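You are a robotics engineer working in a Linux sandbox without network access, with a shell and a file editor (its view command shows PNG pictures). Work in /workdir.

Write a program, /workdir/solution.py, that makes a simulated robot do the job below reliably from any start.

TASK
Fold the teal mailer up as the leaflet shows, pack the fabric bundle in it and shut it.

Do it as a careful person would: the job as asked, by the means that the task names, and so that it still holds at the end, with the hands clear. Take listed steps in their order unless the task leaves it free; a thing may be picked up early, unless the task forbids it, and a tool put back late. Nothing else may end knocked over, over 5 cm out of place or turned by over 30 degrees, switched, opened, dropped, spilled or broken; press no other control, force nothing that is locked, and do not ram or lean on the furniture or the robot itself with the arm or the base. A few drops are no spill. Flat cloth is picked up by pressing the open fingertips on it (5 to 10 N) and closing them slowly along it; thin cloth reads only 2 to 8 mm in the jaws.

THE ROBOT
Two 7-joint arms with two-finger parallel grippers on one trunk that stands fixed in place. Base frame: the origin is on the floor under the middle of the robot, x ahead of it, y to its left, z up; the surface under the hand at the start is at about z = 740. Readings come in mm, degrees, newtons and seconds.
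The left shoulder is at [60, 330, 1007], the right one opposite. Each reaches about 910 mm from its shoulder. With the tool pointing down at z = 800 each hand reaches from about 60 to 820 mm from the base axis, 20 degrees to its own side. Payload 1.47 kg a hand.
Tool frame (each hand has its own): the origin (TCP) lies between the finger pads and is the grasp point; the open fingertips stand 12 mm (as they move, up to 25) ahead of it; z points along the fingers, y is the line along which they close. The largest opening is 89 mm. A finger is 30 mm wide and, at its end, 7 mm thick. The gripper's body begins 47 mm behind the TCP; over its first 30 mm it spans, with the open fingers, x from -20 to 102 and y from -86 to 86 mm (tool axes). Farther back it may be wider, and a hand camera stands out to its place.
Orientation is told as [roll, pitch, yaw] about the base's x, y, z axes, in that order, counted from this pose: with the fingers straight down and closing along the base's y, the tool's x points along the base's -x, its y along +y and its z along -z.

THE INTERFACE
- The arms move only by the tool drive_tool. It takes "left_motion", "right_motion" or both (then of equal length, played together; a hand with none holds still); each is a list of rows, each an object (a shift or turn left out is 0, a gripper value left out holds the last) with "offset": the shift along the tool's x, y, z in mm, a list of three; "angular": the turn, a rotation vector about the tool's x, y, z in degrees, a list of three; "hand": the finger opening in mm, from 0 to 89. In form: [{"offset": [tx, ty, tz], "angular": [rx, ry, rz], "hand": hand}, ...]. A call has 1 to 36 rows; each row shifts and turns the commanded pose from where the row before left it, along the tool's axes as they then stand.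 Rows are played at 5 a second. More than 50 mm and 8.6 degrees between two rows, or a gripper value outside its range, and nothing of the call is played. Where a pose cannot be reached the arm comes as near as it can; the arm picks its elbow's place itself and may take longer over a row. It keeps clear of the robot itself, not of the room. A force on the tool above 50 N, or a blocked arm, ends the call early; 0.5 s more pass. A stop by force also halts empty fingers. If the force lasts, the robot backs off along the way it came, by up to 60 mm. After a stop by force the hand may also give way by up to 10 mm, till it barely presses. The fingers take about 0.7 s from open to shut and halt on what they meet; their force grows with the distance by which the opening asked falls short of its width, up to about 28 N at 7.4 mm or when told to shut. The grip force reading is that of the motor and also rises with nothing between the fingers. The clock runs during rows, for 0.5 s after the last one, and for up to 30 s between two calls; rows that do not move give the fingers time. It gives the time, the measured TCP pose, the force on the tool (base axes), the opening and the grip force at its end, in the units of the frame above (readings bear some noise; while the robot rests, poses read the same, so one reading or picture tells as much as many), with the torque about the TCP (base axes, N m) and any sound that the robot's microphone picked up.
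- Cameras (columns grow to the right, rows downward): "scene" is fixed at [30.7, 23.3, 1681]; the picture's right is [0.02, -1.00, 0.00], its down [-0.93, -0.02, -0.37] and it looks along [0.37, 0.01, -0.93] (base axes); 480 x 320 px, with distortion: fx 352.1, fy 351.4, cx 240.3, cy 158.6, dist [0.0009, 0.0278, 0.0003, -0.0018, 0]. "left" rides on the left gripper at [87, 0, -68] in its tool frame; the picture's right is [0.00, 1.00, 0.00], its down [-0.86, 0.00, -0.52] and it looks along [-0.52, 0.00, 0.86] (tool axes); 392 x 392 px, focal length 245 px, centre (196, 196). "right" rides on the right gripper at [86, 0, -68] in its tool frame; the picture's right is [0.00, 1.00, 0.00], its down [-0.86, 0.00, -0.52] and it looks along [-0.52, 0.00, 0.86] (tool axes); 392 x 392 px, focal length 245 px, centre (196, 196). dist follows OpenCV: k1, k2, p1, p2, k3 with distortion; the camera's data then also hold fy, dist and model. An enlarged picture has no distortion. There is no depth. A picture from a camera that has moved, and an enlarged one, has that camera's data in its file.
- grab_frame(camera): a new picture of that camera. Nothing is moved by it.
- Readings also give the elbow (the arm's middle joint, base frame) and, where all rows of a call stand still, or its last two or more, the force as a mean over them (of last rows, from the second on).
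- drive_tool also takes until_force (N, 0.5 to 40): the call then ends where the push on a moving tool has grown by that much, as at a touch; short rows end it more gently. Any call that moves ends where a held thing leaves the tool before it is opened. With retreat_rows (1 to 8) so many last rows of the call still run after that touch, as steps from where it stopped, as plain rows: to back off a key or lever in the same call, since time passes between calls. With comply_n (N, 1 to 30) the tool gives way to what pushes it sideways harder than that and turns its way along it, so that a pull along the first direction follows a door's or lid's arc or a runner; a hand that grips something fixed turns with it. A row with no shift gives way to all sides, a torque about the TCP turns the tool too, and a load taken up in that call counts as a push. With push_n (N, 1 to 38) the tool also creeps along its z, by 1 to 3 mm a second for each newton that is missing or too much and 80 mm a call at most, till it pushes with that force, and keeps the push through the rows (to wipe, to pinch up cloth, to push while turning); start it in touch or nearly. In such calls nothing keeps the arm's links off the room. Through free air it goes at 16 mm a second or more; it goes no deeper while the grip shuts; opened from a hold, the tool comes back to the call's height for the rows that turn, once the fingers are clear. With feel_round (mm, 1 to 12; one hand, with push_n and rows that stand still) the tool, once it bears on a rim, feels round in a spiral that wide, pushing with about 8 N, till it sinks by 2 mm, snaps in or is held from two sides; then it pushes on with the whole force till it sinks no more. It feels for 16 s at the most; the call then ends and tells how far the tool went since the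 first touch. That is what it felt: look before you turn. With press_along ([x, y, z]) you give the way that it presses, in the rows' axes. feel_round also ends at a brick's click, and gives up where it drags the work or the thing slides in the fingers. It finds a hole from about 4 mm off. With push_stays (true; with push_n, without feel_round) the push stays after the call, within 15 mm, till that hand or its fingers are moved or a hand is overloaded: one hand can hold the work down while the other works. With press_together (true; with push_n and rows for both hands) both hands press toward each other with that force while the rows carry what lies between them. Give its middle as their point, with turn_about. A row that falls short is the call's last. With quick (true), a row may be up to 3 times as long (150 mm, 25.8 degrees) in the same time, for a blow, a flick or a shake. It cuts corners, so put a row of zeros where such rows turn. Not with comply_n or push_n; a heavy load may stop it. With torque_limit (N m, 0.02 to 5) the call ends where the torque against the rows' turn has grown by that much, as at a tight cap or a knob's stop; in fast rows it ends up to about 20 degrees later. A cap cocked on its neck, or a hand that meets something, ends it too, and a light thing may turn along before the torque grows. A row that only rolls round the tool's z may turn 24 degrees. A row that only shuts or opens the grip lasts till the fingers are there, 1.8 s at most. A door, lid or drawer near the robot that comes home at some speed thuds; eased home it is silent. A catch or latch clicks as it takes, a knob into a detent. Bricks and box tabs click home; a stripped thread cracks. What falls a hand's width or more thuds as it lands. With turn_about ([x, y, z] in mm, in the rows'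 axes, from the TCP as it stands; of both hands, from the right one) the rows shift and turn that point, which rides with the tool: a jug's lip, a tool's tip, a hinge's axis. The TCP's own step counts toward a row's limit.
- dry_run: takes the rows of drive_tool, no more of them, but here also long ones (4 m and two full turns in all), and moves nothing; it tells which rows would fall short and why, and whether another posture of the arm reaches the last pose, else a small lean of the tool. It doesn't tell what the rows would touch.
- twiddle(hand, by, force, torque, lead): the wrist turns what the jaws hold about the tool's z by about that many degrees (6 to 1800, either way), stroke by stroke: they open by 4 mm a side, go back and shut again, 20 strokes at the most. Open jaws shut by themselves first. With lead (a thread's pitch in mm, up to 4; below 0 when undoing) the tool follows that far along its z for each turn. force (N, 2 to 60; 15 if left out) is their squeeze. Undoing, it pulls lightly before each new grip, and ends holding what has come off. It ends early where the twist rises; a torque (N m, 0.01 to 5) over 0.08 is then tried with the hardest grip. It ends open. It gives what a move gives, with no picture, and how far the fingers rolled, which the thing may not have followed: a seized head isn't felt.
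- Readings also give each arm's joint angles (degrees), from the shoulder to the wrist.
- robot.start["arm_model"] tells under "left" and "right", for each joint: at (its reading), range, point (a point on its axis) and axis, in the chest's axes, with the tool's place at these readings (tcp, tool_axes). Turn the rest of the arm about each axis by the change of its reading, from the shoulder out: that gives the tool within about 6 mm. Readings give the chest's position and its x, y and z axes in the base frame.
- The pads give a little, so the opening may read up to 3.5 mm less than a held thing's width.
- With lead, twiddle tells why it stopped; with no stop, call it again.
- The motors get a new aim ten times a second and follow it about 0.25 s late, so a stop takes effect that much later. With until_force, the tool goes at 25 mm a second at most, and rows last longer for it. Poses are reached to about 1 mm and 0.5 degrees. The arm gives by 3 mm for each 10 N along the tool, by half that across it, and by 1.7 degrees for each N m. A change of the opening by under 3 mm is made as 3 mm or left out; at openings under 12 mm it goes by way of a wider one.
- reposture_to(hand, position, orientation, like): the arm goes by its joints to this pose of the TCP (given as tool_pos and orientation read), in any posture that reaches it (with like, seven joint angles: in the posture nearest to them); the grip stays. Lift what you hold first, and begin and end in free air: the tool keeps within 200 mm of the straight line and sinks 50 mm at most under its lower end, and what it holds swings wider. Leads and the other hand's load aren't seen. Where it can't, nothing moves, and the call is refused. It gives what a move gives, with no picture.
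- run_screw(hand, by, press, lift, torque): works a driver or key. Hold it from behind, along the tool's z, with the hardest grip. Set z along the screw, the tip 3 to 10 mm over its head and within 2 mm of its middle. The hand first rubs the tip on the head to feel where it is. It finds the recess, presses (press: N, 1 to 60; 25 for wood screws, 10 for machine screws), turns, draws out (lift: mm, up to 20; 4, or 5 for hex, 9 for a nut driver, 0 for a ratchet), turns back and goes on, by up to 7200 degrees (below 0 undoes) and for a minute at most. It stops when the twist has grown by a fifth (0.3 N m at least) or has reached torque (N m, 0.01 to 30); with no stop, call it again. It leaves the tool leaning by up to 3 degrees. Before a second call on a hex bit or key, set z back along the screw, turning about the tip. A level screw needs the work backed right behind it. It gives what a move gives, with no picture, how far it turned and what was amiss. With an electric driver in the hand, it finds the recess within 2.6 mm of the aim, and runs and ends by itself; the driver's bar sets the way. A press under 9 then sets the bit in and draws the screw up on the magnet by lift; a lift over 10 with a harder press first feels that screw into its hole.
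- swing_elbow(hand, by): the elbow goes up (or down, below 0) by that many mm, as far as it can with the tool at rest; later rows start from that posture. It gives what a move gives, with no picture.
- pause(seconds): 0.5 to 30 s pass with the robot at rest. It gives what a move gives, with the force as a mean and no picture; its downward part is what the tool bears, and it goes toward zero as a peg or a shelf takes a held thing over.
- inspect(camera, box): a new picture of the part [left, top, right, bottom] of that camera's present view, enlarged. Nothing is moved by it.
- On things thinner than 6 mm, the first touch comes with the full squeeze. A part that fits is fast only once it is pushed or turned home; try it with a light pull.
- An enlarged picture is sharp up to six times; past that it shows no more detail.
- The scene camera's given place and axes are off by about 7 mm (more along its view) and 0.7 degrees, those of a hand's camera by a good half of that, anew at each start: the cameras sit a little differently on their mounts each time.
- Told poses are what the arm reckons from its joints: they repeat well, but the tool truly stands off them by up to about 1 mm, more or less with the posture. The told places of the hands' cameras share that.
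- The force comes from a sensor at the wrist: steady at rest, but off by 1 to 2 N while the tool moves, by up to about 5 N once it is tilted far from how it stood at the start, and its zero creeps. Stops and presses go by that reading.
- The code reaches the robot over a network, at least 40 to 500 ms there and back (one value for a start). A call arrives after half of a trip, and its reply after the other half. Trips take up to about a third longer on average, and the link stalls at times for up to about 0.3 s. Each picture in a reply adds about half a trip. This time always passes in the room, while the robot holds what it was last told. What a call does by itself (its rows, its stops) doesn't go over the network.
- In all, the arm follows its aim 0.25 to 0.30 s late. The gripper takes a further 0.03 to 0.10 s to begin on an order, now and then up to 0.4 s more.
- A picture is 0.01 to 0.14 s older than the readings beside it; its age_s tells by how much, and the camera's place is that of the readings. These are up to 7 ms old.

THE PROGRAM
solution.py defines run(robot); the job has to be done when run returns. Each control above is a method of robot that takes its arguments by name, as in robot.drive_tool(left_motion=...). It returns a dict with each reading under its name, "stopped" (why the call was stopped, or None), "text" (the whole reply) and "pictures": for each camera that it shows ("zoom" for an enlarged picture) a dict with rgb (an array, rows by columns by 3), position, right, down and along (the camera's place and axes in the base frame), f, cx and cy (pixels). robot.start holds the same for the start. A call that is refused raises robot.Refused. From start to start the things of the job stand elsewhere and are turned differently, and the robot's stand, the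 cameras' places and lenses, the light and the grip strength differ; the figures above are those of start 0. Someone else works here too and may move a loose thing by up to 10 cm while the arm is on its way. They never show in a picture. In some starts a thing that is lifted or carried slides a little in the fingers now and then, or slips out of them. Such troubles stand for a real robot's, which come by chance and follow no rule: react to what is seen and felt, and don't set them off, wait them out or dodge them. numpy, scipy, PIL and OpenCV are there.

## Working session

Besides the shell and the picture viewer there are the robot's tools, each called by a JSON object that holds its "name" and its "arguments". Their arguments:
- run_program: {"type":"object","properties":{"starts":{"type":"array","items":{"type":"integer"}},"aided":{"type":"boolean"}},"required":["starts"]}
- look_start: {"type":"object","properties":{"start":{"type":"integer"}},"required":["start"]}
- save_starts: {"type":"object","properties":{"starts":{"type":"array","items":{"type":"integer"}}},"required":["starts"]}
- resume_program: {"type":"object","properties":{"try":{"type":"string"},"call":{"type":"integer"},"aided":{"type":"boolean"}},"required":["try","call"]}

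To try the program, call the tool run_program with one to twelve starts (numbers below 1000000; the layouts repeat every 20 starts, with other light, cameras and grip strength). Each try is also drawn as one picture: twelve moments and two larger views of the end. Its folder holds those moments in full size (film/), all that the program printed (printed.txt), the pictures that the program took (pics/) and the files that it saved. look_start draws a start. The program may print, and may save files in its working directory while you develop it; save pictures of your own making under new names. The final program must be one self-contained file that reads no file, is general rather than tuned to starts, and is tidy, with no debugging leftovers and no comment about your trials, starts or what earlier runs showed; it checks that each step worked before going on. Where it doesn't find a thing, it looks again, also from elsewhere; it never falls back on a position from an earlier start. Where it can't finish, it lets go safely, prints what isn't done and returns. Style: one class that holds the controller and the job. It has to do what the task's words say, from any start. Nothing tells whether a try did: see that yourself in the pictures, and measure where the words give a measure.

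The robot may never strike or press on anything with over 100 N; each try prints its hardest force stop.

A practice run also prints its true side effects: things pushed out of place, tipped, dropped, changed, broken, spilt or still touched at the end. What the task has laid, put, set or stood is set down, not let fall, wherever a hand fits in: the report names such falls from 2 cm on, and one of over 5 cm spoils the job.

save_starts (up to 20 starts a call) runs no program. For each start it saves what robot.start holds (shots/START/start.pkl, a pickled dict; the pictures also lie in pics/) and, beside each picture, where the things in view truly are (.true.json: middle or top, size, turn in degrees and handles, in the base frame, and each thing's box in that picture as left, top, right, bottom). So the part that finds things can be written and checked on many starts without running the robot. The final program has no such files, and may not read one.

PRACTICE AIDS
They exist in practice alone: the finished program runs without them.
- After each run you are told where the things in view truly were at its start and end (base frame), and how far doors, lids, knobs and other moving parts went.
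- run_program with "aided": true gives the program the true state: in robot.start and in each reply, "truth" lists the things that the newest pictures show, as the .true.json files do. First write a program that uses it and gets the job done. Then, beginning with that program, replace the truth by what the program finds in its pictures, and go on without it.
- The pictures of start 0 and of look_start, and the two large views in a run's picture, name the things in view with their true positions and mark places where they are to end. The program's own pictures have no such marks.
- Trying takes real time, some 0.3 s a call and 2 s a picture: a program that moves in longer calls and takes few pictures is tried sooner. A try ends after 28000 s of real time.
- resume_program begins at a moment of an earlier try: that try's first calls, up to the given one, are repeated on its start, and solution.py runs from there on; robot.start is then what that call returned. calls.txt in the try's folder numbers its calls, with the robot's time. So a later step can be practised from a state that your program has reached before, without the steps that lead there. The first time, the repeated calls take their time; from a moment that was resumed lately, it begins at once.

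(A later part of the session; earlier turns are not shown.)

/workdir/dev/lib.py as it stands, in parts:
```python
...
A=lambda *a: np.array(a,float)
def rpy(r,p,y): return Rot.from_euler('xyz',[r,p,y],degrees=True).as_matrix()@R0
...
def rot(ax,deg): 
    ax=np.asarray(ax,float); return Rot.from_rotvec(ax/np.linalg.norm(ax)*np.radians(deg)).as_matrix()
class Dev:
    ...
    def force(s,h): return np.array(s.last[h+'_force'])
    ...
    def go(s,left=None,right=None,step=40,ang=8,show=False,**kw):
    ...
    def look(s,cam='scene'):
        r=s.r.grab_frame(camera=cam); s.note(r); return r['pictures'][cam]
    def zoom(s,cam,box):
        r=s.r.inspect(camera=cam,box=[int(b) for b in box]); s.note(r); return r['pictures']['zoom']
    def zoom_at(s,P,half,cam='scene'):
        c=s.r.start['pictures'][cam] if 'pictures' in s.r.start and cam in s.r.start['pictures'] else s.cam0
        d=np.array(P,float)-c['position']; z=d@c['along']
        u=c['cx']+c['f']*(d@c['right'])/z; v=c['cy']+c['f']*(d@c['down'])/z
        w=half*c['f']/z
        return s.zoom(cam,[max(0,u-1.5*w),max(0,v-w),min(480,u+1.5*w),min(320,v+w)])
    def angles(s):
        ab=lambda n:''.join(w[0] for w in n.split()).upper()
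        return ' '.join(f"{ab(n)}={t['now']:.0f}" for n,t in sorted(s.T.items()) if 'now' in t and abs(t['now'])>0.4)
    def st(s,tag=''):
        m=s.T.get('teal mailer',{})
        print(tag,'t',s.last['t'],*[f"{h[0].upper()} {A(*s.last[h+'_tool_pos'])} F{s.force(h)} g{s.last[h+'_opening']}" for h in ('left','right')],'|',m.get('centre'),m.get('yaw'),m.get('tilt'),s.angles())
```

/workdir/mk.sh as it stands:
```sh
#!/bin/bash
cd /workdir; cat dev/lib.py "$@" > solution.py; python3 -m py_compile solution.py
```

View /workdir/a.png

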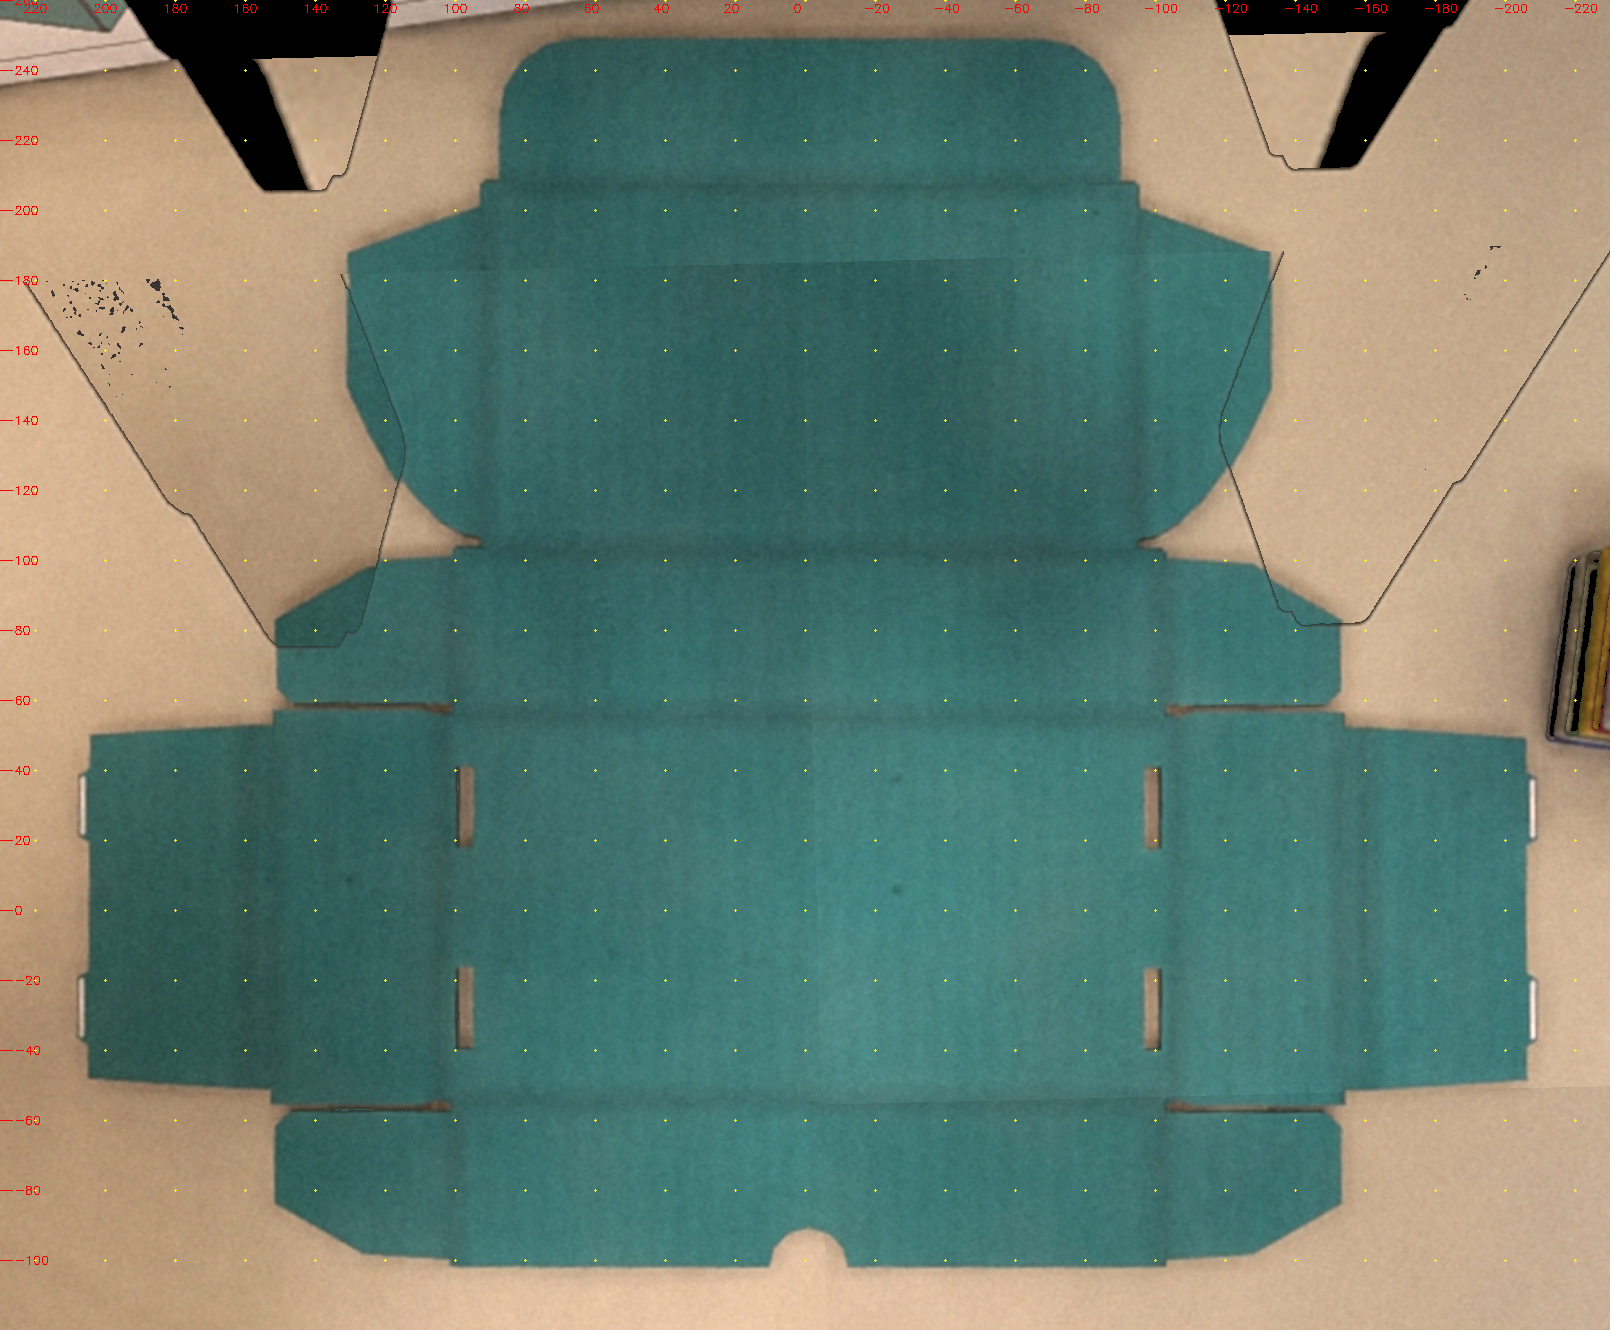

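View /workdir/b.png

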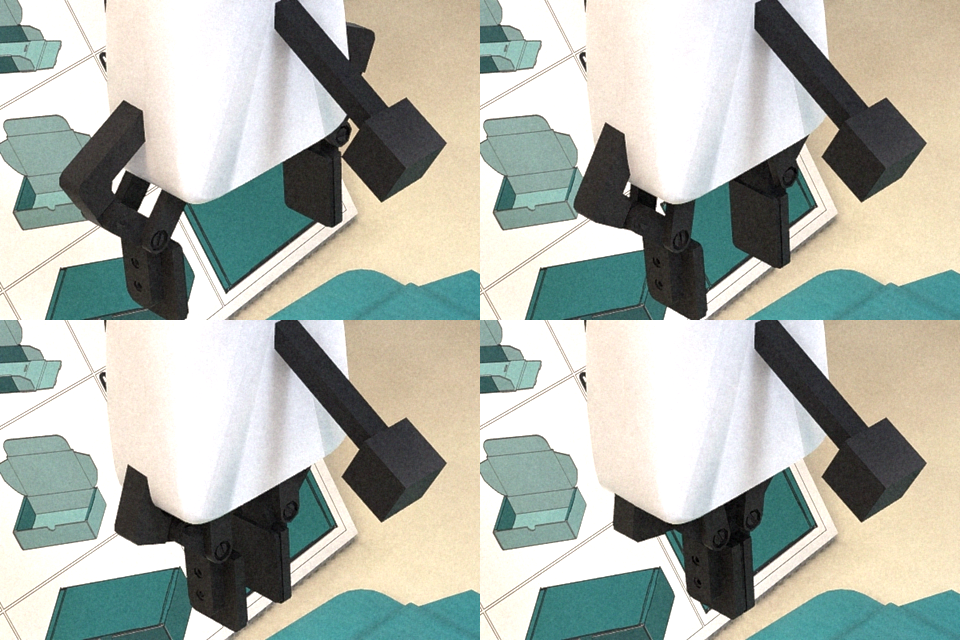

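```bash
cd /workdir; cat >> dev/lib.py <<'E'
def tipz(g):
    c=(g/2-9)/55.0
    return 55*np.sqrt(1-c*c)-29.9
def at(P,R,g,y=0.0,x=0.0,back=0.0):
    "TCP such that the tool point (x, y, tip-back) is at P"
    return np.array(P,float)-R@A(x,y,tipz(g)-back)
class Frame:
    def __init__(s,x,y,yaw,z=740.):
        s.o=A(x,y,z); s.yaw=yaw; s.M=rot([0,0,1],yaw)
    def p(s,u,v,z): return s.o+s.M@A(u,v,z)
    def R(s,r,p,y): return s.M@rpy(r,p,y)
    def inv(s,P): return s.M.T@(np.array(P,float)-s.o)
E
cat > dev/e2.py <<'E'
def run(robot):
    d=Dev(robot); F=Frame(352.3,102,-1.5)
    # finger close-up
    Rl=rpy(0,0,90)
    d.go(left=[(A(400,60,900),Rl,50)],right=[(A(400,-160,950),rpy(0,0,-90))])
    Rr=rpy(50,0,0)@rot([0,0,1],90)
    d.go(right=[(A(400,-110,915),rot([1,0,0],45)@rpy(0,0,-90))])
    d.st('pose'); print(d.last['right_orientation'],d.last['right_joint angles'])
    d.look('right'); d.zoom('right',[130,40,270,180])
    d.go(right=[(A(400,-150,900),rpy(0,0,0),0)],left=[(F.p(0,50,100),F.R(0,0,0),40)])
    # touch the table and card
    d.go(right=[(F.p(0,-230,40),F.R(0,0,0),0)],left=[(F.p(0,50,40),None)])
    d.go(right=[(F.p(0,-230,15),None)],until_force=3,step=2); d.st('table')
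    d.go(right=[(None,None,None,3)]); d.st('rest')
    d.go(left=[(F.p(0,50,15),None)],until_force=3,step=2); d.st('card')
    d.go(left=[(None,None,None,3)]); d.st('rest')
    d.go(left=[(d.cmd['left'][0]-A(0,0,5),None,None,3),(None,None,None,3)]); d.st('press')
    for i in range(3):
        d.go(right=[(d.cmd['right'][0]-A(0,0,1),None,None,1),(None,None,None,3)]); d.st('press')
    d.go(right=[(d.cmd['right'][0]+A(0,0,3),None,None,1),(None,None,None,3)]); d.st('back')
    d.go(right=[(d.cmd['right'][0]+A(0,40,0),None)],until_force=5,step=2); d.st('edge')
    d.go(right=[(None,None,None,3)]); d.st('rest')
    d.zoom_at(F.p(0,-170,0),80)
    p=d.cmd['right'][0].copy()
    for dy,dz in ((.5,5),(2,12),(6,25),(20,40),(45,55),(80,60)):
        d.go(right=[(p+A(0,dy,dz),None),(None,None,None,2)],step=4)
        d.zoom_at(F.p(0,-150,20),90); d.st(f'lift {dy} {dz}')
    d.go(right=[(p+A(0,-10,70),None),(None,None,None,5)],step=10)
    d.zoom_at(F.p(0,-150,20),90); d.st('free')
    print('@@')
E
./mk.sh dev/e2.py
cat > show.sh <<'E'
#!/bin/bash
# montage of the zoom / other pictures of the last run: show.sh cols [pattern] [from] [to]
cd /workdir; d=${RUN:-$(ls -d runs/* | tail -1)}
python3 - "$d" "$@" <<'P'
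import sys,glob,cv2,numpy as np,os
d=sys.argv[1];cols=int(sys.argv[2]);pat=sys.argv[3] if len(sys.argv)>3 else '*'
fs=[f for f in sorted(glob.glob(f'{d}/pics/{pat}.png')) if not os.path.basename(f).startswith('000')]
a=int(sys.argv[4]) if len(sys.argv)>4 else 0;b=int(sys.argv[5]) if len(sys.argv)>5 else None
fs=fs[a:b];ims=[]
for f in fs:
    im=cv2.imread(f);im=(255*(im/255.)**.75).astype(np.uint8);cv2.putText(im,os.path.basename(f)[:-4],(4,14),0,.5,(0,255,255),1);ims.append(im)
H=max(i.shape[0] for i in ims);W=max(i.shape[1] for i in ims)
ims=[cv2.copyMakeBorder(i,0,H-i.shape[0],0,W-i.shape[1],0) for i in ims]
while len(ims)%cols: ims.append(ims[0]*0)
cv2.imwrite('a.png',np.vstack([np.hstack(ims[i:i+cols]) for i in range(0,len(ims),cols)]))
print(d,len(fs))
P
E
chmod +x show.sh
```

```text
(no output)
```

{"name": "run_program", "arguments": {"starts": [1], "aided": true}}

```text
start 1: the program ran to its end; ended at 52 s after 32 calls; force stops 0; side effects: club box is still touched; picture: runs/004_start1/film.png
truly, at the start (base frame, mm): teal mailer middle [352.0, 102.0, 741.0], turned -91.0 degrees; fabric bundle middle [412.0, -163.0, 755.0], turned 81.0 degrees; teal mailer inside top [356.0, 102.0, 743.0], turned -91.0 degrees; teal mailer right inner wall middle [348.0, -78.0, 741.0], turned to 0.0 degrees (shut 90.0, open 0.0); teal mailer right back ear middle [425.0, -23.0, 741.0], turned to 0.0 degrees (shut 90.0, open 0.0); teal mailer right wall top middle [348.0, -52.0, 741.0], turned to 0.0 degrees (shut 90.0, open 0.0); teal mailer right lid wing middle [504.0, -11.0, 741.0], turned to 0.0 degrees (shut 90.0, open 0.0); teal mailer right outer wall middle [349.0, -25.0, 741.0], turned to 0.0 degrees (shut 90.0, open 0.0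); teal mailer left back ear middle [432.0, 223.0, 741.0], turned to 0.0 degrees (shut 90.0, open 0.0); teal mailer right front ear middle [273.0, -19.0, 741.0], turned to -0.0 degrees (shut 90.0, open 0.0); teal mailer back wall middle [430.0, 100.0, 741.0], turned to -0.0 degrees (shut 90.0, open 0.0); teal mailer left outer wall middle [355.0, 229.0, 741.0], turned to 0.0 degrees (shut 90.0, open 0.0); teal mailer left lid wing middle [510.0, 207.0, 741.0], turned to 0.0 degrees (shut 90.0, open 0.0); teal mailer left wall top middle [356.0, 256.0, 741.0], turned to 0.0 degrees (shut 90.0, open 0.0); teal mailer lid middle [506.0, 98.0, 741.0], turned to -0.0 degrees (shut 90.0, open 0.0); teal mailer left inner wall middle [357.0, 282.0, 741.0], turned to 0.0 degrees (shut 90.0, open 0.0)
truly, at the end (base frame, mm): teal mailer middle [353.0, 103.0, 741.0], turned -92.0 degrees; fabric bundle middle [412.0, -163.0, 755.0], turned 81.0 degrees; teal mailer inside top [357.0, 103.0, 743.0], turned -92.0 degrees; teal mailer left outer wall middle [356.0, 230.0, 742.0], turned to 0.0 degrees (shut 90.0, open 0.0); teal mailer back wall middle [430.0, 101.0, 741.0], turned to 0.0 degrees (shut 90.0, open 0.0); teal mailer front wall middle [275.0, 105.0, 742.0], turned to 0.1 degrees (shut 90.0, open 0.0); teal mailer right inner wall middle [348.0, -77.0, 742.0], turned to -0.0 degrees (shut 90.0, open 0.0); teal mailer left wall top middle [357.0, 257.0, 742.0], turned to -0.0 degrees (shut 90.0, open 0.0); teal mailer left back ear middle [432.0, 224.0, 742.0], turned to 0.0 degrees (shut 90.0, open 0.0); teal mailer left front ear middle [280.0, 228.0, 742.0], turned to 0.0 degrees (shut 90.0, open 0.0); teal mailer right wall top middle [348.0, -51.0, 742.0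], turned to 0.0 degrees (shut 90.0, open 0.0); teal mailer right outer wall middle [349.0, -24.0, 742.0], turned to 0.0 degrees (shut 90.0, open 0.0); teal mailer left inner wall middle [357.0, 283.0, 742.0], turned to -0.0 degrees (shut 90.0, open 0.0); teal mailer right front ear middle [273.0, -18.0, 742.0], turned to -0.0 degrees (shut 90.0, open 0.0); teal mailer right back ear middle [425.0, -22.0, 742.0], turned to 0.0 degrees (shut 90.0, open 0.0); teal mailer lid middle [506.0, 99.0, 742.0], turned to -0.0 degrees (shut 90.0, open 0.0)
truly, parts that move: teal mailer right inner wall turns from 90 (shut) to 0 (open) degrees: 0 at the start, 0 to 0 on the way, -0 at the end; teal mailer right back ear turns from 90 (shut) to 0 (open) degrees: 0 at the start, 0 to 0 on the way, 0 at the end; teal mailer right wall top turns from 90 (shut) to 0 (open) degrees: 0 at the start, 0 to 0 on the way, 0 at the end; teal mailer right lid wing turns from 90 (shut) to 0 (open) degrees: 0 at the start, 0 to 0 on the way, 0 at the end; teal mailer right outer wall turns from 90 (shut) to 0 (open) degrees: 0 at the start, 0 to 0 on the way, 0 at the end; teal mailer left back ear turns from 90 (shut) to 0 (open) degrees: 0 at the start, 0 to 0 on the way, 0 at the end; teal mailer right front ear turns from 90 (shut) to 0 (open) degrees: -0 at the start, -0 to -0 on the way, -0 at the end; teal mailer back wall turns from 90 (shut) to 0 (open) degrees: -0 at the start, -0 to -0 on the way, 0 at the end
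 as was asked; the commanded pose now lies on the row's line, as far along as the tool got
card t 17.7 L [354.1 152.1 766.9] F[-0.1  0.4  0.4] g40.0 R [ 346.  -128.5  764.4] F[-0.1  0.1  0.1] g0.0 | [352.0, 102.0, 741.0] -91.0 0 
rest t 19.1 L [354.1 152.1 766.9] F[-0.2  0.4  0.2] g40.0 R [ 346.  -128.5  764.4] F[ 0.1 -0.2  0.5] g0.0 | [352.0, 102.0, 741.0] -91.0 0 
press t 21.1 L [354.1 151.9 766.5] F[-3.3  1.4 11.7] g40.3 R [ 345.8 -128.6  764.4] F[ 0.   0.1 -0.1] g0.0 | [352.0, 102.0, 741.0] -91.0 0 
press t 22.7 L [354.1 151.9 766.5] F[-3.3  1.4 11.6] g40.3 R [ 345.8 -128.5  764.3] F[-1.2 -1.2  4.9] g0.0 | [352.0, 102.0, 741.0] -91.0 0 
press t 24.3 L [354.2 151.9 766.5] F[-3.   1.4 11.5] g40.3 R [ 345.8 -128.5  764.3] F[-3.4 -2.9 10.3] g0.0 | [352.0, 102.0, 741.0] -91.0 0 
press t 25.9 L [354.2 151.9 766.5] F[-2.7  1.2 11.5] g40.3 R [ 345.9 -128.4  764.3] F[-5.1 -4.2 15.7] g0.0 | [352.0, 102.0, 741.0] -91.0 0 
back t 27.4 L [354.2 151.9 766.5] F[-3.4  1.3 11.6] g40.3 R [ 345.8 -128.5  764.4] F[0.3 0.  0.4] g0.0 | [352.0, 102.0, 741.0] -91.0 0 
STOP stopped in row 14 (right hand): the force on the tool changed by as much as was asked; the commanded pose now lies on the row's line, as far along as the tool got
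edge t 31.1 L [354.4 151.9 766.9] F[-0.5  0.6  1.8] g40.0 R [ 346.8 -105.6  764.9] F[-0.2 -0.2  0.2] g0.0 | [352.0, 103.0, 741.0] -92.0 0 
rest t 32.5 L [354.4 151.9 766.9] F[0.  0.4 1. ] g40.0 R [ 346.7 -105.7  764.8] F[-0.1 -0.5  0.3] g0.0 | [352.0, 103.0, 741.0] -92.0 0 
lift 0.5 5 t 34.4 L [354.3 151.9 766.9] F[0.1 0.3 1. ] g40.0 R [ 346.7 -105.5  769.3] F[ 0.  -0.2  0.2] g0.0 | [352.0, 103.0, 741.0] -92.0 0 
lift 2 12 t 36.3 L [354.3 151.9 766.9] F[-0.2  0.3  1. ] g40.0 R [ 345.8 -104.   776.1] F[-0.1 -0.2  0.1] g0.0 | [352.0, 103.0, 741.0] -92.0 0 
lift 6 25 t 38.6 L [354.3 151.9 766.9] F[-0.1  0.4  1.1] g40.0 R [346.5 -99.6 789. ] F[-0.1  0.   0.2] g0.0 | [352.0, 103.0, 741.0] -92.0 0 
lift 20 40 t 41.4 L [354.2 151.9 766.9] F[-0.3  0.2  1.1] g40.0 R [346.6 -85.7 803.9] F[0.1 0.  0.1] g0.0 | [353.0, 103.0, 741.0] -92.0 0 
lift 45 55 t 44.5 L [354.3 151.8 766.9] F[-0.4  0.2  1.2] g40.0 R [346.1 -60.8 819.7] F[ 0.  -0.3  0.3] g0.0 | [353.0, 103.0, 741.0] -92.0 0 
lift 80 60 t 47.8 L [354.3 151.8 766.9] F[-0.4  0.1  1.2] g40.0 R [346.  -25.7 825.3] F[-0.2  0.   0.4] g0.0 | [353.0, 103.0, 741.0] -92.0 0 
free t 52.0 L [354.3 151.8 766.9] F[-0.1  0.1  1.2] g40.0 R [ 346.3 -115.4  834.9] F[-0.2  0.   0.3] g0.0 | [353.0, 103.0, 741.0] -92.0 0 
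@@
```

```bash
cd /workdir; ./show.sh 3; d=$(ls -d runs/* | tail -1); head -8 $d/printed.txt | cut -c1-200
```

```text
runs/004_start1 10
pose t 5.2 L [399.6  60.4 900.1] F[ 0.   0.2 -0.4] g50.0 R [ 399.5 -109.4  915. ] F[ 1.   0.2 -1.3] g88.7 | [352.0, 102.0, 741.0] -91.0 0 
[-0.4, 45.0, -90.2] [85.2, -37.4, -68.8, 152.6, 17.2, 29.1, -87.4]
STOP stopped in row 11 (right hand): the force on the tool changed by as much as was asked; the commanded pose now lies on the row's line, as far along as the tool got
table t 13.8 L [353.6 152.3 780.2] F[-0.1  0.2 -0.3] g40.0 R [ 346.1 -128.5  764.4] F[-0.2 -0.2  1.6] g0.0 | [352.0, 102.0, 741.0] -91.0 0 
rest t 15.2 L [353.6 152.3 780.2] F[-0.1  0.2 -0.3] g40.0 R [ 346.  -128.5  764.4] F[0.4 0.2 0.5] g0.0 | [352.0, 102.0, 741.0] -91.0 0 
STOP stopped in row 9 (left hand): the force on the tool changed by as much as was asked; the commanded pose now lies on the row's line, as far along as the tool got
card t 17.7 L [354.1 152.1 766.9] F[-0.1  0.4  0.4] g40.0 R [ 346.  -128.5  764.4] F[-0.1  0.1  0.1] g0.0 | [352.0, 102.0, 741.0] -91.0 0 
rest t 19.1 L [354.1 152.1 766.9] F[-0.2  0.4  0.2] g40.0 R [ 346.  -128.5  764.4] F[ 0.1 -0.2  0.5] g0.0 | [352.0, 102.0, 741.0] -91.0 0 
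```

View /workdir/a.png

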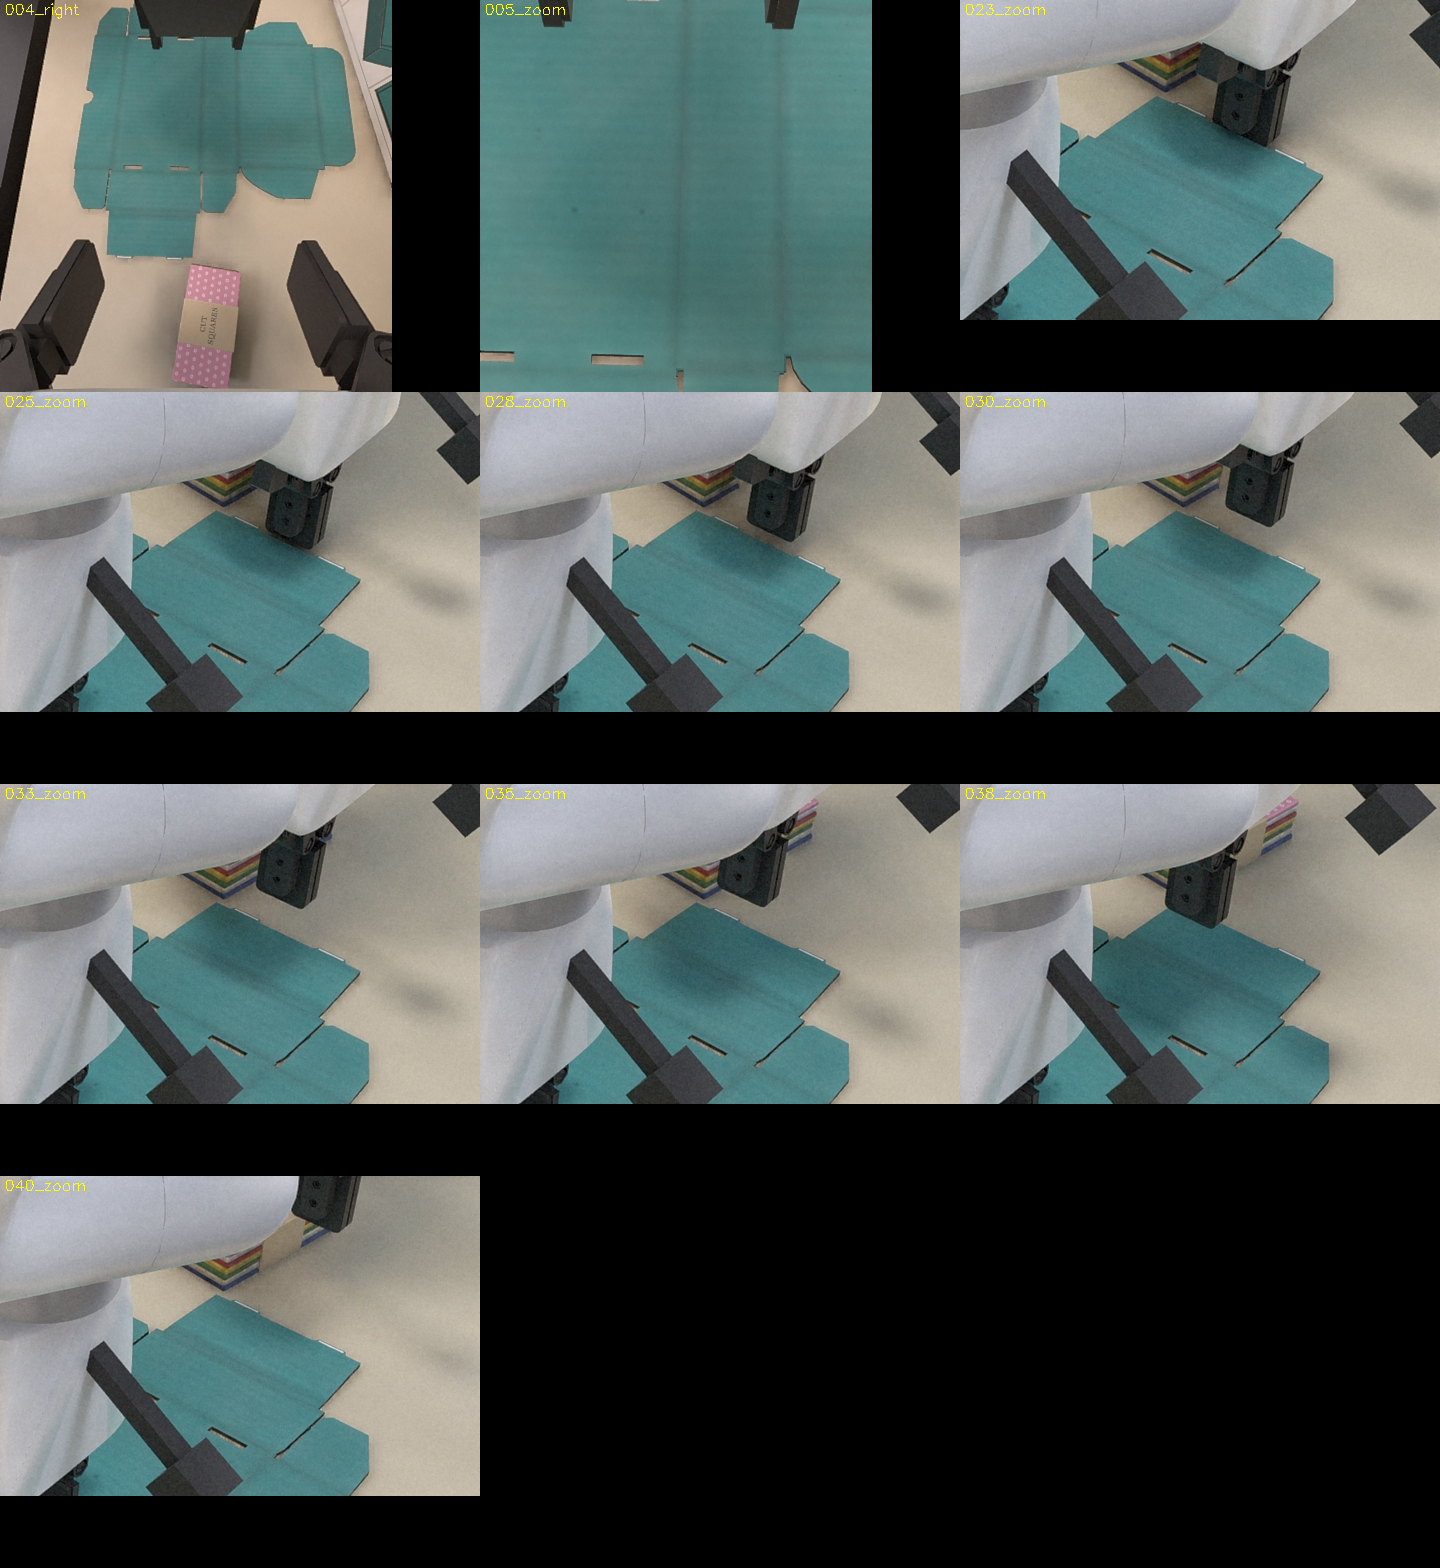

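```bash
cd /workdir; cat > dev/e3.py <<'E'
def run(robot):
    d=Dev(robot); F=Frame(352.3,102,-1.5)
    def st(tag):
        print(tag,*[f"{h[0].upper()} {F.inv(d.last[h+'_tool_pos'])} F{d.force(h)}" for h in ('left','right')],d.T['teal mailer']['centre'],d.angles())
    Rl=rot([1,0,0],-0)@F.R(0,0,0)
    d.go(left=[(F.p(0,50,100),Rl,40),(F.p(0,50,32),None)],right=[(F.p(0,-215,100),F.R(0,0,0),0)])
    d.go(left=[(F.p(0,50,20),None),(None,None,None,2)],step=3); st('hold')
    for name,R,g,x,y in (('back',F.R(0,0,0),0,0,4),('backtilt',F.R(20,0,0),0,0,4),('side',F.R(0,0,-90),0,15,0),('pad',F.R(4,0,0),60,0,-30)):
        P=lambda v,z: at(F.p(0,v,z),R,g,y=y,x=x)
        z0=0.3 if name!='backtilt' else 2.5
        d.go(right=[(P(-210,50),R,g),(P(-210,6),None)])
        d.go(right=[(P(-210,z0),None,None,3),(P(-204,z0),None,None,3),(None,None,None,2)],step=3)
        v=-204
        while d.force('right')[1]>-6 and v<-196:
            v+=1; d.go(right=[(P(v,z0),None),(None,None,None,2)])
        st(f'{name} v={v}')
        L=-103-v
        for a in (5,12):
            a=np.radians(a)
            d.go(right=[(P(-103-L*np.cos(a),z0+L*np.sin(a)),None),(None,None,None,2)],step=3)
            d.zoom_at(F.p(0,-170,20),70); st('  lift')
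        d.go(right=[(P(-215,25),None),(P(-215,50),None)],step=10)
        d.go(right=[(None,None,None,2)])
        d.zoom_at(F.p(0,-170,20),70); st('  free')
        if 'RIW' in d.angles() or 'ROW' in d.angles():
            R=F.R(0,0,0)
            d.go(right=[(F.p(0,-215,110),R,0),(F.p(0,-190,110),R,0),(F.p(0,-195,28),R),(F.p(0,-195,70),R)],step=20)
E
./mk.sh dev/e3.py
```

```text
(no output)
```

{"name": "run_program", "arguments": {"starts": [1], "aided": true}}

```text
start 1: the program ran to its end; ended at 95 s after 62 calls; force stops 0; side effects: club box is still touched; picture: runs/005_start1/film.png
truly, at the start (base frame, mm): teal mailer middle [352.0, 102.0, 741.0], turned -91.0 degrees; fabric bundle middle [412.0, -163.0, 755.0], turned 81.0 degrees; teal mailer inside top [356.0, 102.0, 743.0], turned -91.0 degrees; teal mailer right inner wall middle [348.0, -78.0, 741.0], turned to 0.0 degrees (shut 90.0, open 0.0); teal mailer right back ear middle [425.0, -23.0, 741.0], turned to 0.0 degrees (shut 90.0, open 0.0); teal mailer right wall top middle [348.0, -52.0, 741.0], turned to 0.0 degrees (shut 90.0, open 0.0); teal mailer right lid wing middle [504.0, -11.0, 741.0], turned to 0.0 degrees (shut 90.0, open 0.0); teal mailer right outer wall middle [349.0, -25.0, 741.0], turned to 0.0 degrees (shut 90.0, open 0.0); teal mailer left back ear middle [432.0, 223.0, 741.0], turned to 0.0 degrees (shut 90.0, open 0.0); teal mailer right front ear middle [273.0, -19.0, 741.0], turned to -0.0 degrees (shut 90.0, open 0.0); teal mailer back wall middle [430.0, 100.0, 741.0], turned to -0.0 degrees (shut 90.0, open 0.0); teal mailer left outer wall middle [355.0, 229.0, 741.0], turned to 0.0 degrees (shut 90.0, open 0.0); teal mailer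 left lid wing middle [510.0, 207.0, 741.0], turned to 0.0 degrees (shut 90.0, open 0.0); teal mailer left wall top middle [356.0, 256.0, 741.0], turned to 0.0 degrees (shut 90.0, open 0.0); teal mailer lid middle [506.0, 98.0, 741.0], turned to -0.0 degrees (shut 90.0, open 0.0); teal mailer left inner wall middle [357.0, 282.0, 741.0], turned to 0.0 degrees (shut 90.0, open 0.0)
truly, at the end (base frame, mm): teal mailer middle [354.0, 102.0, 741.0], turned -92.0 degrees; fabric bundle middle [412.0, -163.0, 755.0], turned 81.0 degrees; teal mailer inside top [358.0, 102.0, 743.0], turned -92.0 degrees; teal mailer right inner wall middle [348.0, -78.0, 742.0], turned to 0.4 degrees (shut 90.0, open 0.0); teal mailer right wall top middle [349.0, -52.0, 742.0], turned to 0.2 degrees (shut 90.0, open 0.0); teal mailer left outer wall middle [357.0, 229.0, 742.0], turned to 0.0 degrees (shut 90.0, open 0.0); teal mailer right outer wall middle [350.0, -25.0, 741.0], turned to -0.0 degrees (shut 90.0, open 0.0); teal mailer back wall middle [431.0, 100.0, 741.0], turned to 0.0 degrees (shut 90.0, open 0.0); teal mailer front wall middle [276.0, 104.0, 742.0], turned to 0.0 degrees (shut 90.0, open 0.0); teal mailer left wall top middle [358.0, 256.0, 742.0], turned to -0.0 degrees (shut 90.0, open 0.0); teal mailer left back ear middle [433.0, 223.0, 742.0], turned to 0.0 degrees (shut 90.0, open 0.0); teal mailer left front ear middle [281.0, 227.0, 742.0], turned to 0.0 degrees (shut 90.0, open 0.0); teal mailer right front ear middle [274.0, -19.0, 742.0], turned to 0.0 degrees (shut 90.0, open 0.0); teal mailer right back ear middle [426.0, -24.0, 742.0], turned to 0.0 degrees (shut 90.0, open 0.0); teal mailer left inner wall middle [359.0, 282.0, 742.0], turned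 to -0.0 degrees (shut 90.0, open 0.0); teal mailer lid middle [507.0, 97.0, 742.0], turned to -0.0 degrees (shut 90.0, open 0.0)
truly, parts that move: teal mailer right inner wall turns from 90 (shut) to 0 (open) degrees: 0 at the start, 0 to 6 on the way, 0.4 at the end; teal mailer right back ear turns from 90 (shut) to 0 (open) degrees: 0 at the start, 0 to 0 on the way, 0 at the end; teal mailer right wall top turns from 90 (shut) to 0 (open) degrees: 0 at the start, 0 to 6.4 on the way, 0.2 at the end; teal mailer right lid wing turns from 90 (shut) to 0 (open) degrees: 0 at the start, 0 to 0 on the way, 0 at the end; teal mailer right outer wall turns from 90 (shut) to 0 (open) degrees: 0 at the start, 0 to 7 on the way, -0 at the end; teal mailer left back ear turns from 90 (shut) to 0 (open) degrees: 0 at the start, 0 to 0 on the way, 0 at the end; teal mailer right front ear turns from 90 (shut) to 0 (open) degrees: -0 at the start, -0 to -0 on the way, 0 at the end; teal mailer back wall turns from 90 (shut) to 0 (open) degrees: -0 at the start, -0 to -0 on the way, 0 at the end
hold L [ 0.  49.5 26.2] F[-5.4  2.7 15.8] R [  -0.1 -215.1  100. ] F[0.1 0.  0.1] [352.0, 102.0, 741.0] 
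back v=-201 L [ 0.2 49.5 26.2] F[-4.6  2.8 15.6] R [  -0.2 -207.7   24.6] F[-0.1 -6.   2.8] [353.0, 102.0, 741.0] 
  lift L [ 0.3 49.5 26.2] F[-4.7  2.9 15.6] R [  -0.3 -207.1   32.1] F[ 0.6 -5.  -0.2] [353.0, 102.0, 741.0] RIW=2 ROW=2 RWT=2
  lift L [ 0.3 49.5 26.2] F[-4.6  2.9 15.5] R [  -0.3 -204.9   44.6] F[ 0.5 -4.2  0.2] [353.0, 102.0, 741.0] RIW=5 ROW=6 RWT=6
  free L [ 0.4 49.5 26.2] F[-4.4  2.2 16. ] R [  -0.6 -219.6   74.1] F[ 0.  -0.1 -0.3] [353.0, 102.0, 741.0] RIW=0
backtilt v=-198 L [ 0.7 49.4 26.3] F[-3.8  2.3 15.7] R [  -0.1 -214.    24.2] F[-1.1 -6.2  3.2] [353.0, 102.0, 741.0] RIW=0
  lift L [ 0.7 49.4 26.3] F[-3.9  2.2 15.8] R [  -0.1 -210.2   32.8] F[ 0.3  0.3 -0.2] [353.0, 102.0, 741.0] RIW=1 ROW=1 RWT=1
  lift L [ 0.8 49.4 26.3] F[-3.9  2.2 15.8] R [  -0.8 -208.3   43.5] F[0.3 0.  0. ] [353.0, 102.0, 741.0] RIW=1 ROW=1 RWT=1
  free L [ 0.8 49.4 26.3] F[-3.7  2.1 15.8] R [  -0.6 -227.5   71.3] F[ 0.1  0.1 -0.4] [353.0, 102.0, 741.0] RIW=1 ROW=1 RWT=1
side v=-199 L [ 1.3 49.2 26.3] F[-3.1  2.2 15.4] R [  -0.3 -216.8   24.3] F[ 0.2 -6.6  1.4] [353.0, 102.0, 741.0] RIW=1 RWT=1
  lift L [ 1.4 49.2 26.3] F[-3.   2.1 15.4] R [  -0.1 -216.4   32.8] F[ 0.2 -5.6  0.4] [353.0, 102.0, 741.0] RIW=2 ROW=4 RWT=2
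  lift L [ 1.4 49.2 26.3] F[-2.9  2.3 15.4] R [  -0.2 -214.5   44.1] F[-0.1 -4.7  0.4] [353.0, 102.0, 741.0] RIW=5 ROW=7 RWT=6
  free L [ 1.4 49.2 26.4] F[-2.8  2.1 15.3] R [  -0.4 -230.6   74.7] F[-0.3  0.   0.2] [353.0, 102.0, 741.0] RIW=0
pad v=-197 L [ 1.7 49.1 26.4] F[-2.7  2.3 15.1] R [  -0.3 -172.4   24.2] F[ 0.3 -6.1  0.8] [354.0, 102.0, 741.0] 
  lift L [ 1.7 49.2 26.4] F[-2.5  2.2 15.1] R [  -0.4 -171.4   31.7] F[ 1.  -5.9  0.9] [354.0, 102.0, 741.0] RIW=3 ROW=1 RWT=3
  lift L [ 1.7 49.2 26.3] F[-2.5  2.3 15. ] R [  -0.3 -169.6   43.2] F[-0.6 -4.9  0.9] [354.0, 102.0, 741.0] RIW=6 ROW=5 RWT=6
  free L [ 1.8 49.2 26.4] F[-2.4  2.1 15. ] R [  -0.3 -186.9   74.4] F[0.1 0.2 0.6] [354.0, 102.0, 741.0]
```

```bash
cd /workdir; ./show.sh 3
```

```text
runs/005_start1 12
```

View /workdir/a.png

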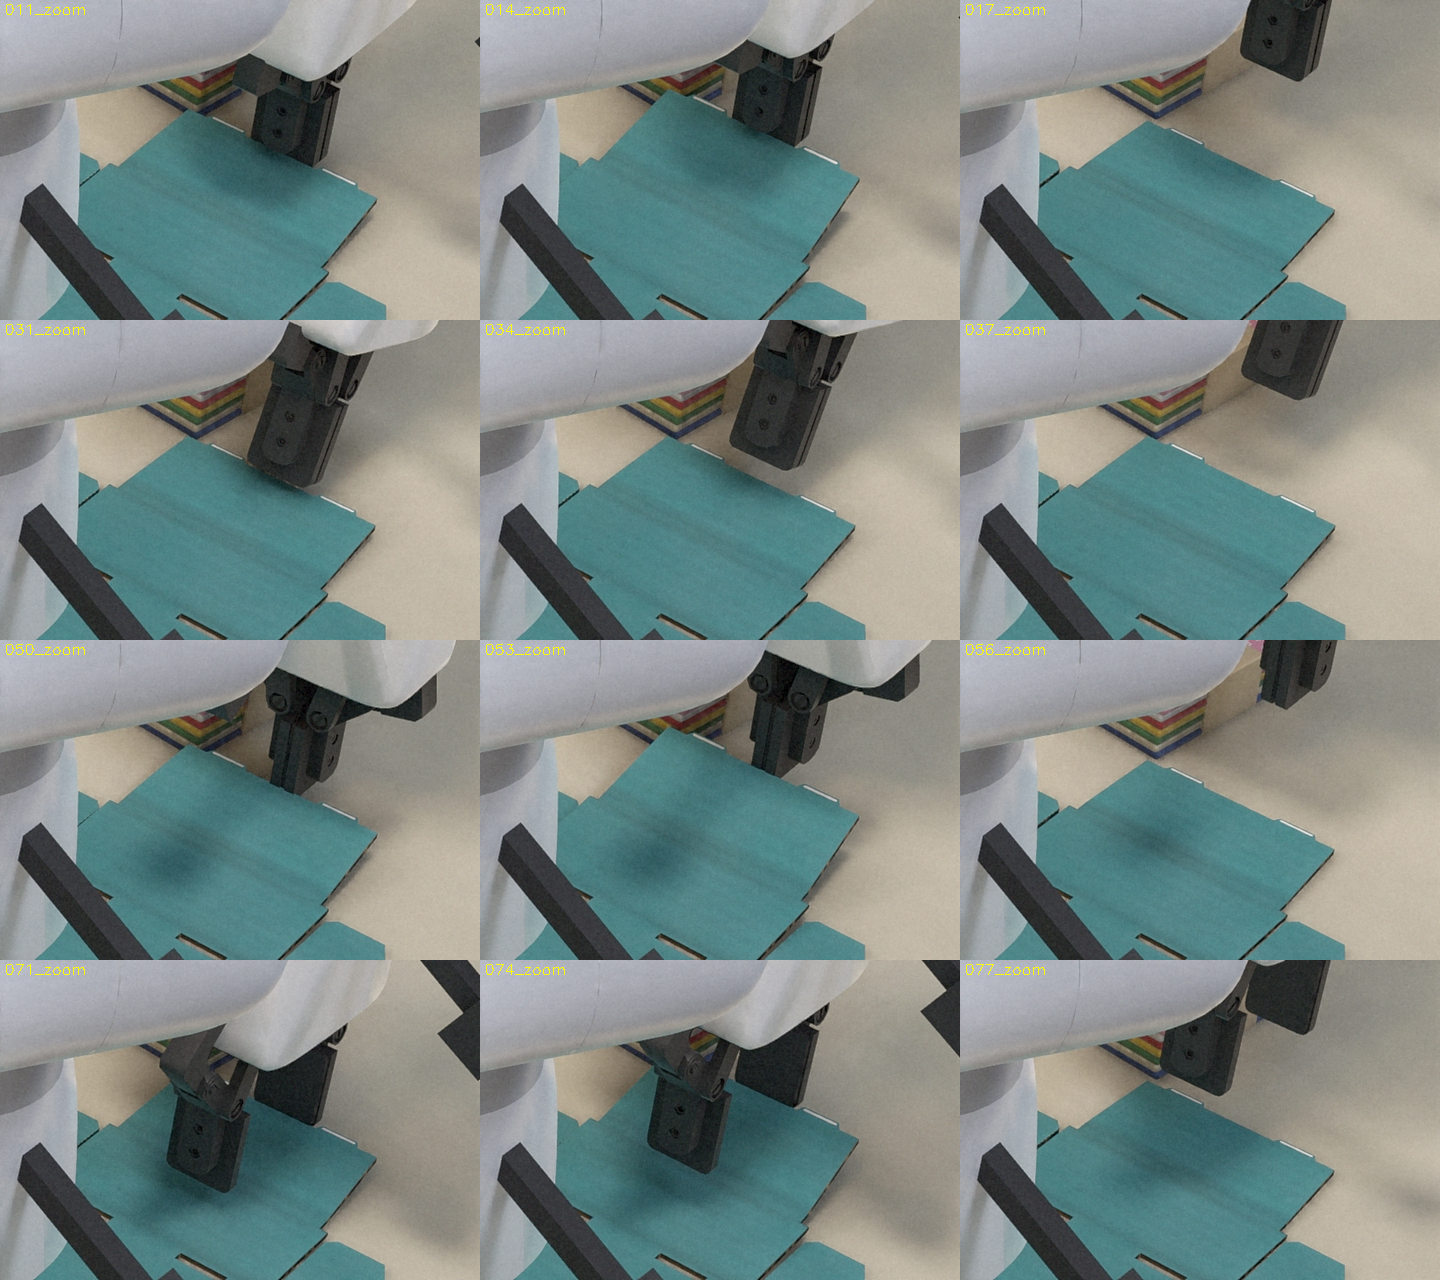

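```bash
cd /workdir; cat > dev/e4.py <<'E'
def run(robot):
    d=Dev(robot); F=Frame(352.3,102,-1.5)
    def st(tag):
        d.zoom_at(F.p(-50,-20,20),110)
        print(tag,d.last['t'],*[f"{F.inv(d.last[h+'_tool_pos'])} F{d.force(h)}" for h in ('right',)],d.T['teal mailer']['centre'],d.angles())
    Rl=F.R(-30,0,0)
    Rl=F.R(0,0,90); Rl=rot([1,0,0],-25)@F.R(0,0,0)
    d.go(left=[(at(F.p(20,80,60),Rl,0),Rl,0),(at(F.p(20,80,12),Rl,0),None)],right=[(F.p(-60,-100,120),F.R(0,0,0),0)])
    d.go(left=[(at(F.p(20,80,-1),Rl,0),None),(None,None,None,2)],step=3); print(d.force('left'))
    R=F.R(0,0,0)
    P=lambda u,z: at(F.p(u,-60,z),R,0,x=-15)
    d.go(right=[(P(-110,40),R),(P(-110,6),None)])
    d.go(right=[(P(-110,.3),None,None,3),(P(-101,.3),None,None,3),(None,None,None,2)],step=3)
    u=-101
    while d.force('right')[0]>-4 and u<-94:
        u+=1; d.go(right=[(P(u,.3),None),(None,None,None,2)])
    print(u,d.force('right'))
    L=-54-u
    way=[(P(-54-L*np.cos(np.radians(a)),.3+L*np.sin(np.radians(a))),None) for a in range(3,31,3)]
    d.go(right=way+[(None,None,None,2)]); st('30')
    for uu in (-75,-56,-45,-35,-20):
        d.go(right=[(P(uu,24),None),(None,None,None,3)],step=6); st(f'push {uu}')
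        d.go(right=[(P(-115,24),None),(None,None,None,2)],step=15); st('   free')
        d.go(right=[(P(-115,15),None),(P(-90,15),None)],step=15)
    d.go(right=[(P(-115,24),None)])
    robot.pause(seconds=20); st('wait')
E
./mk.sh dev/e4.py
```

```text
(no output)
```

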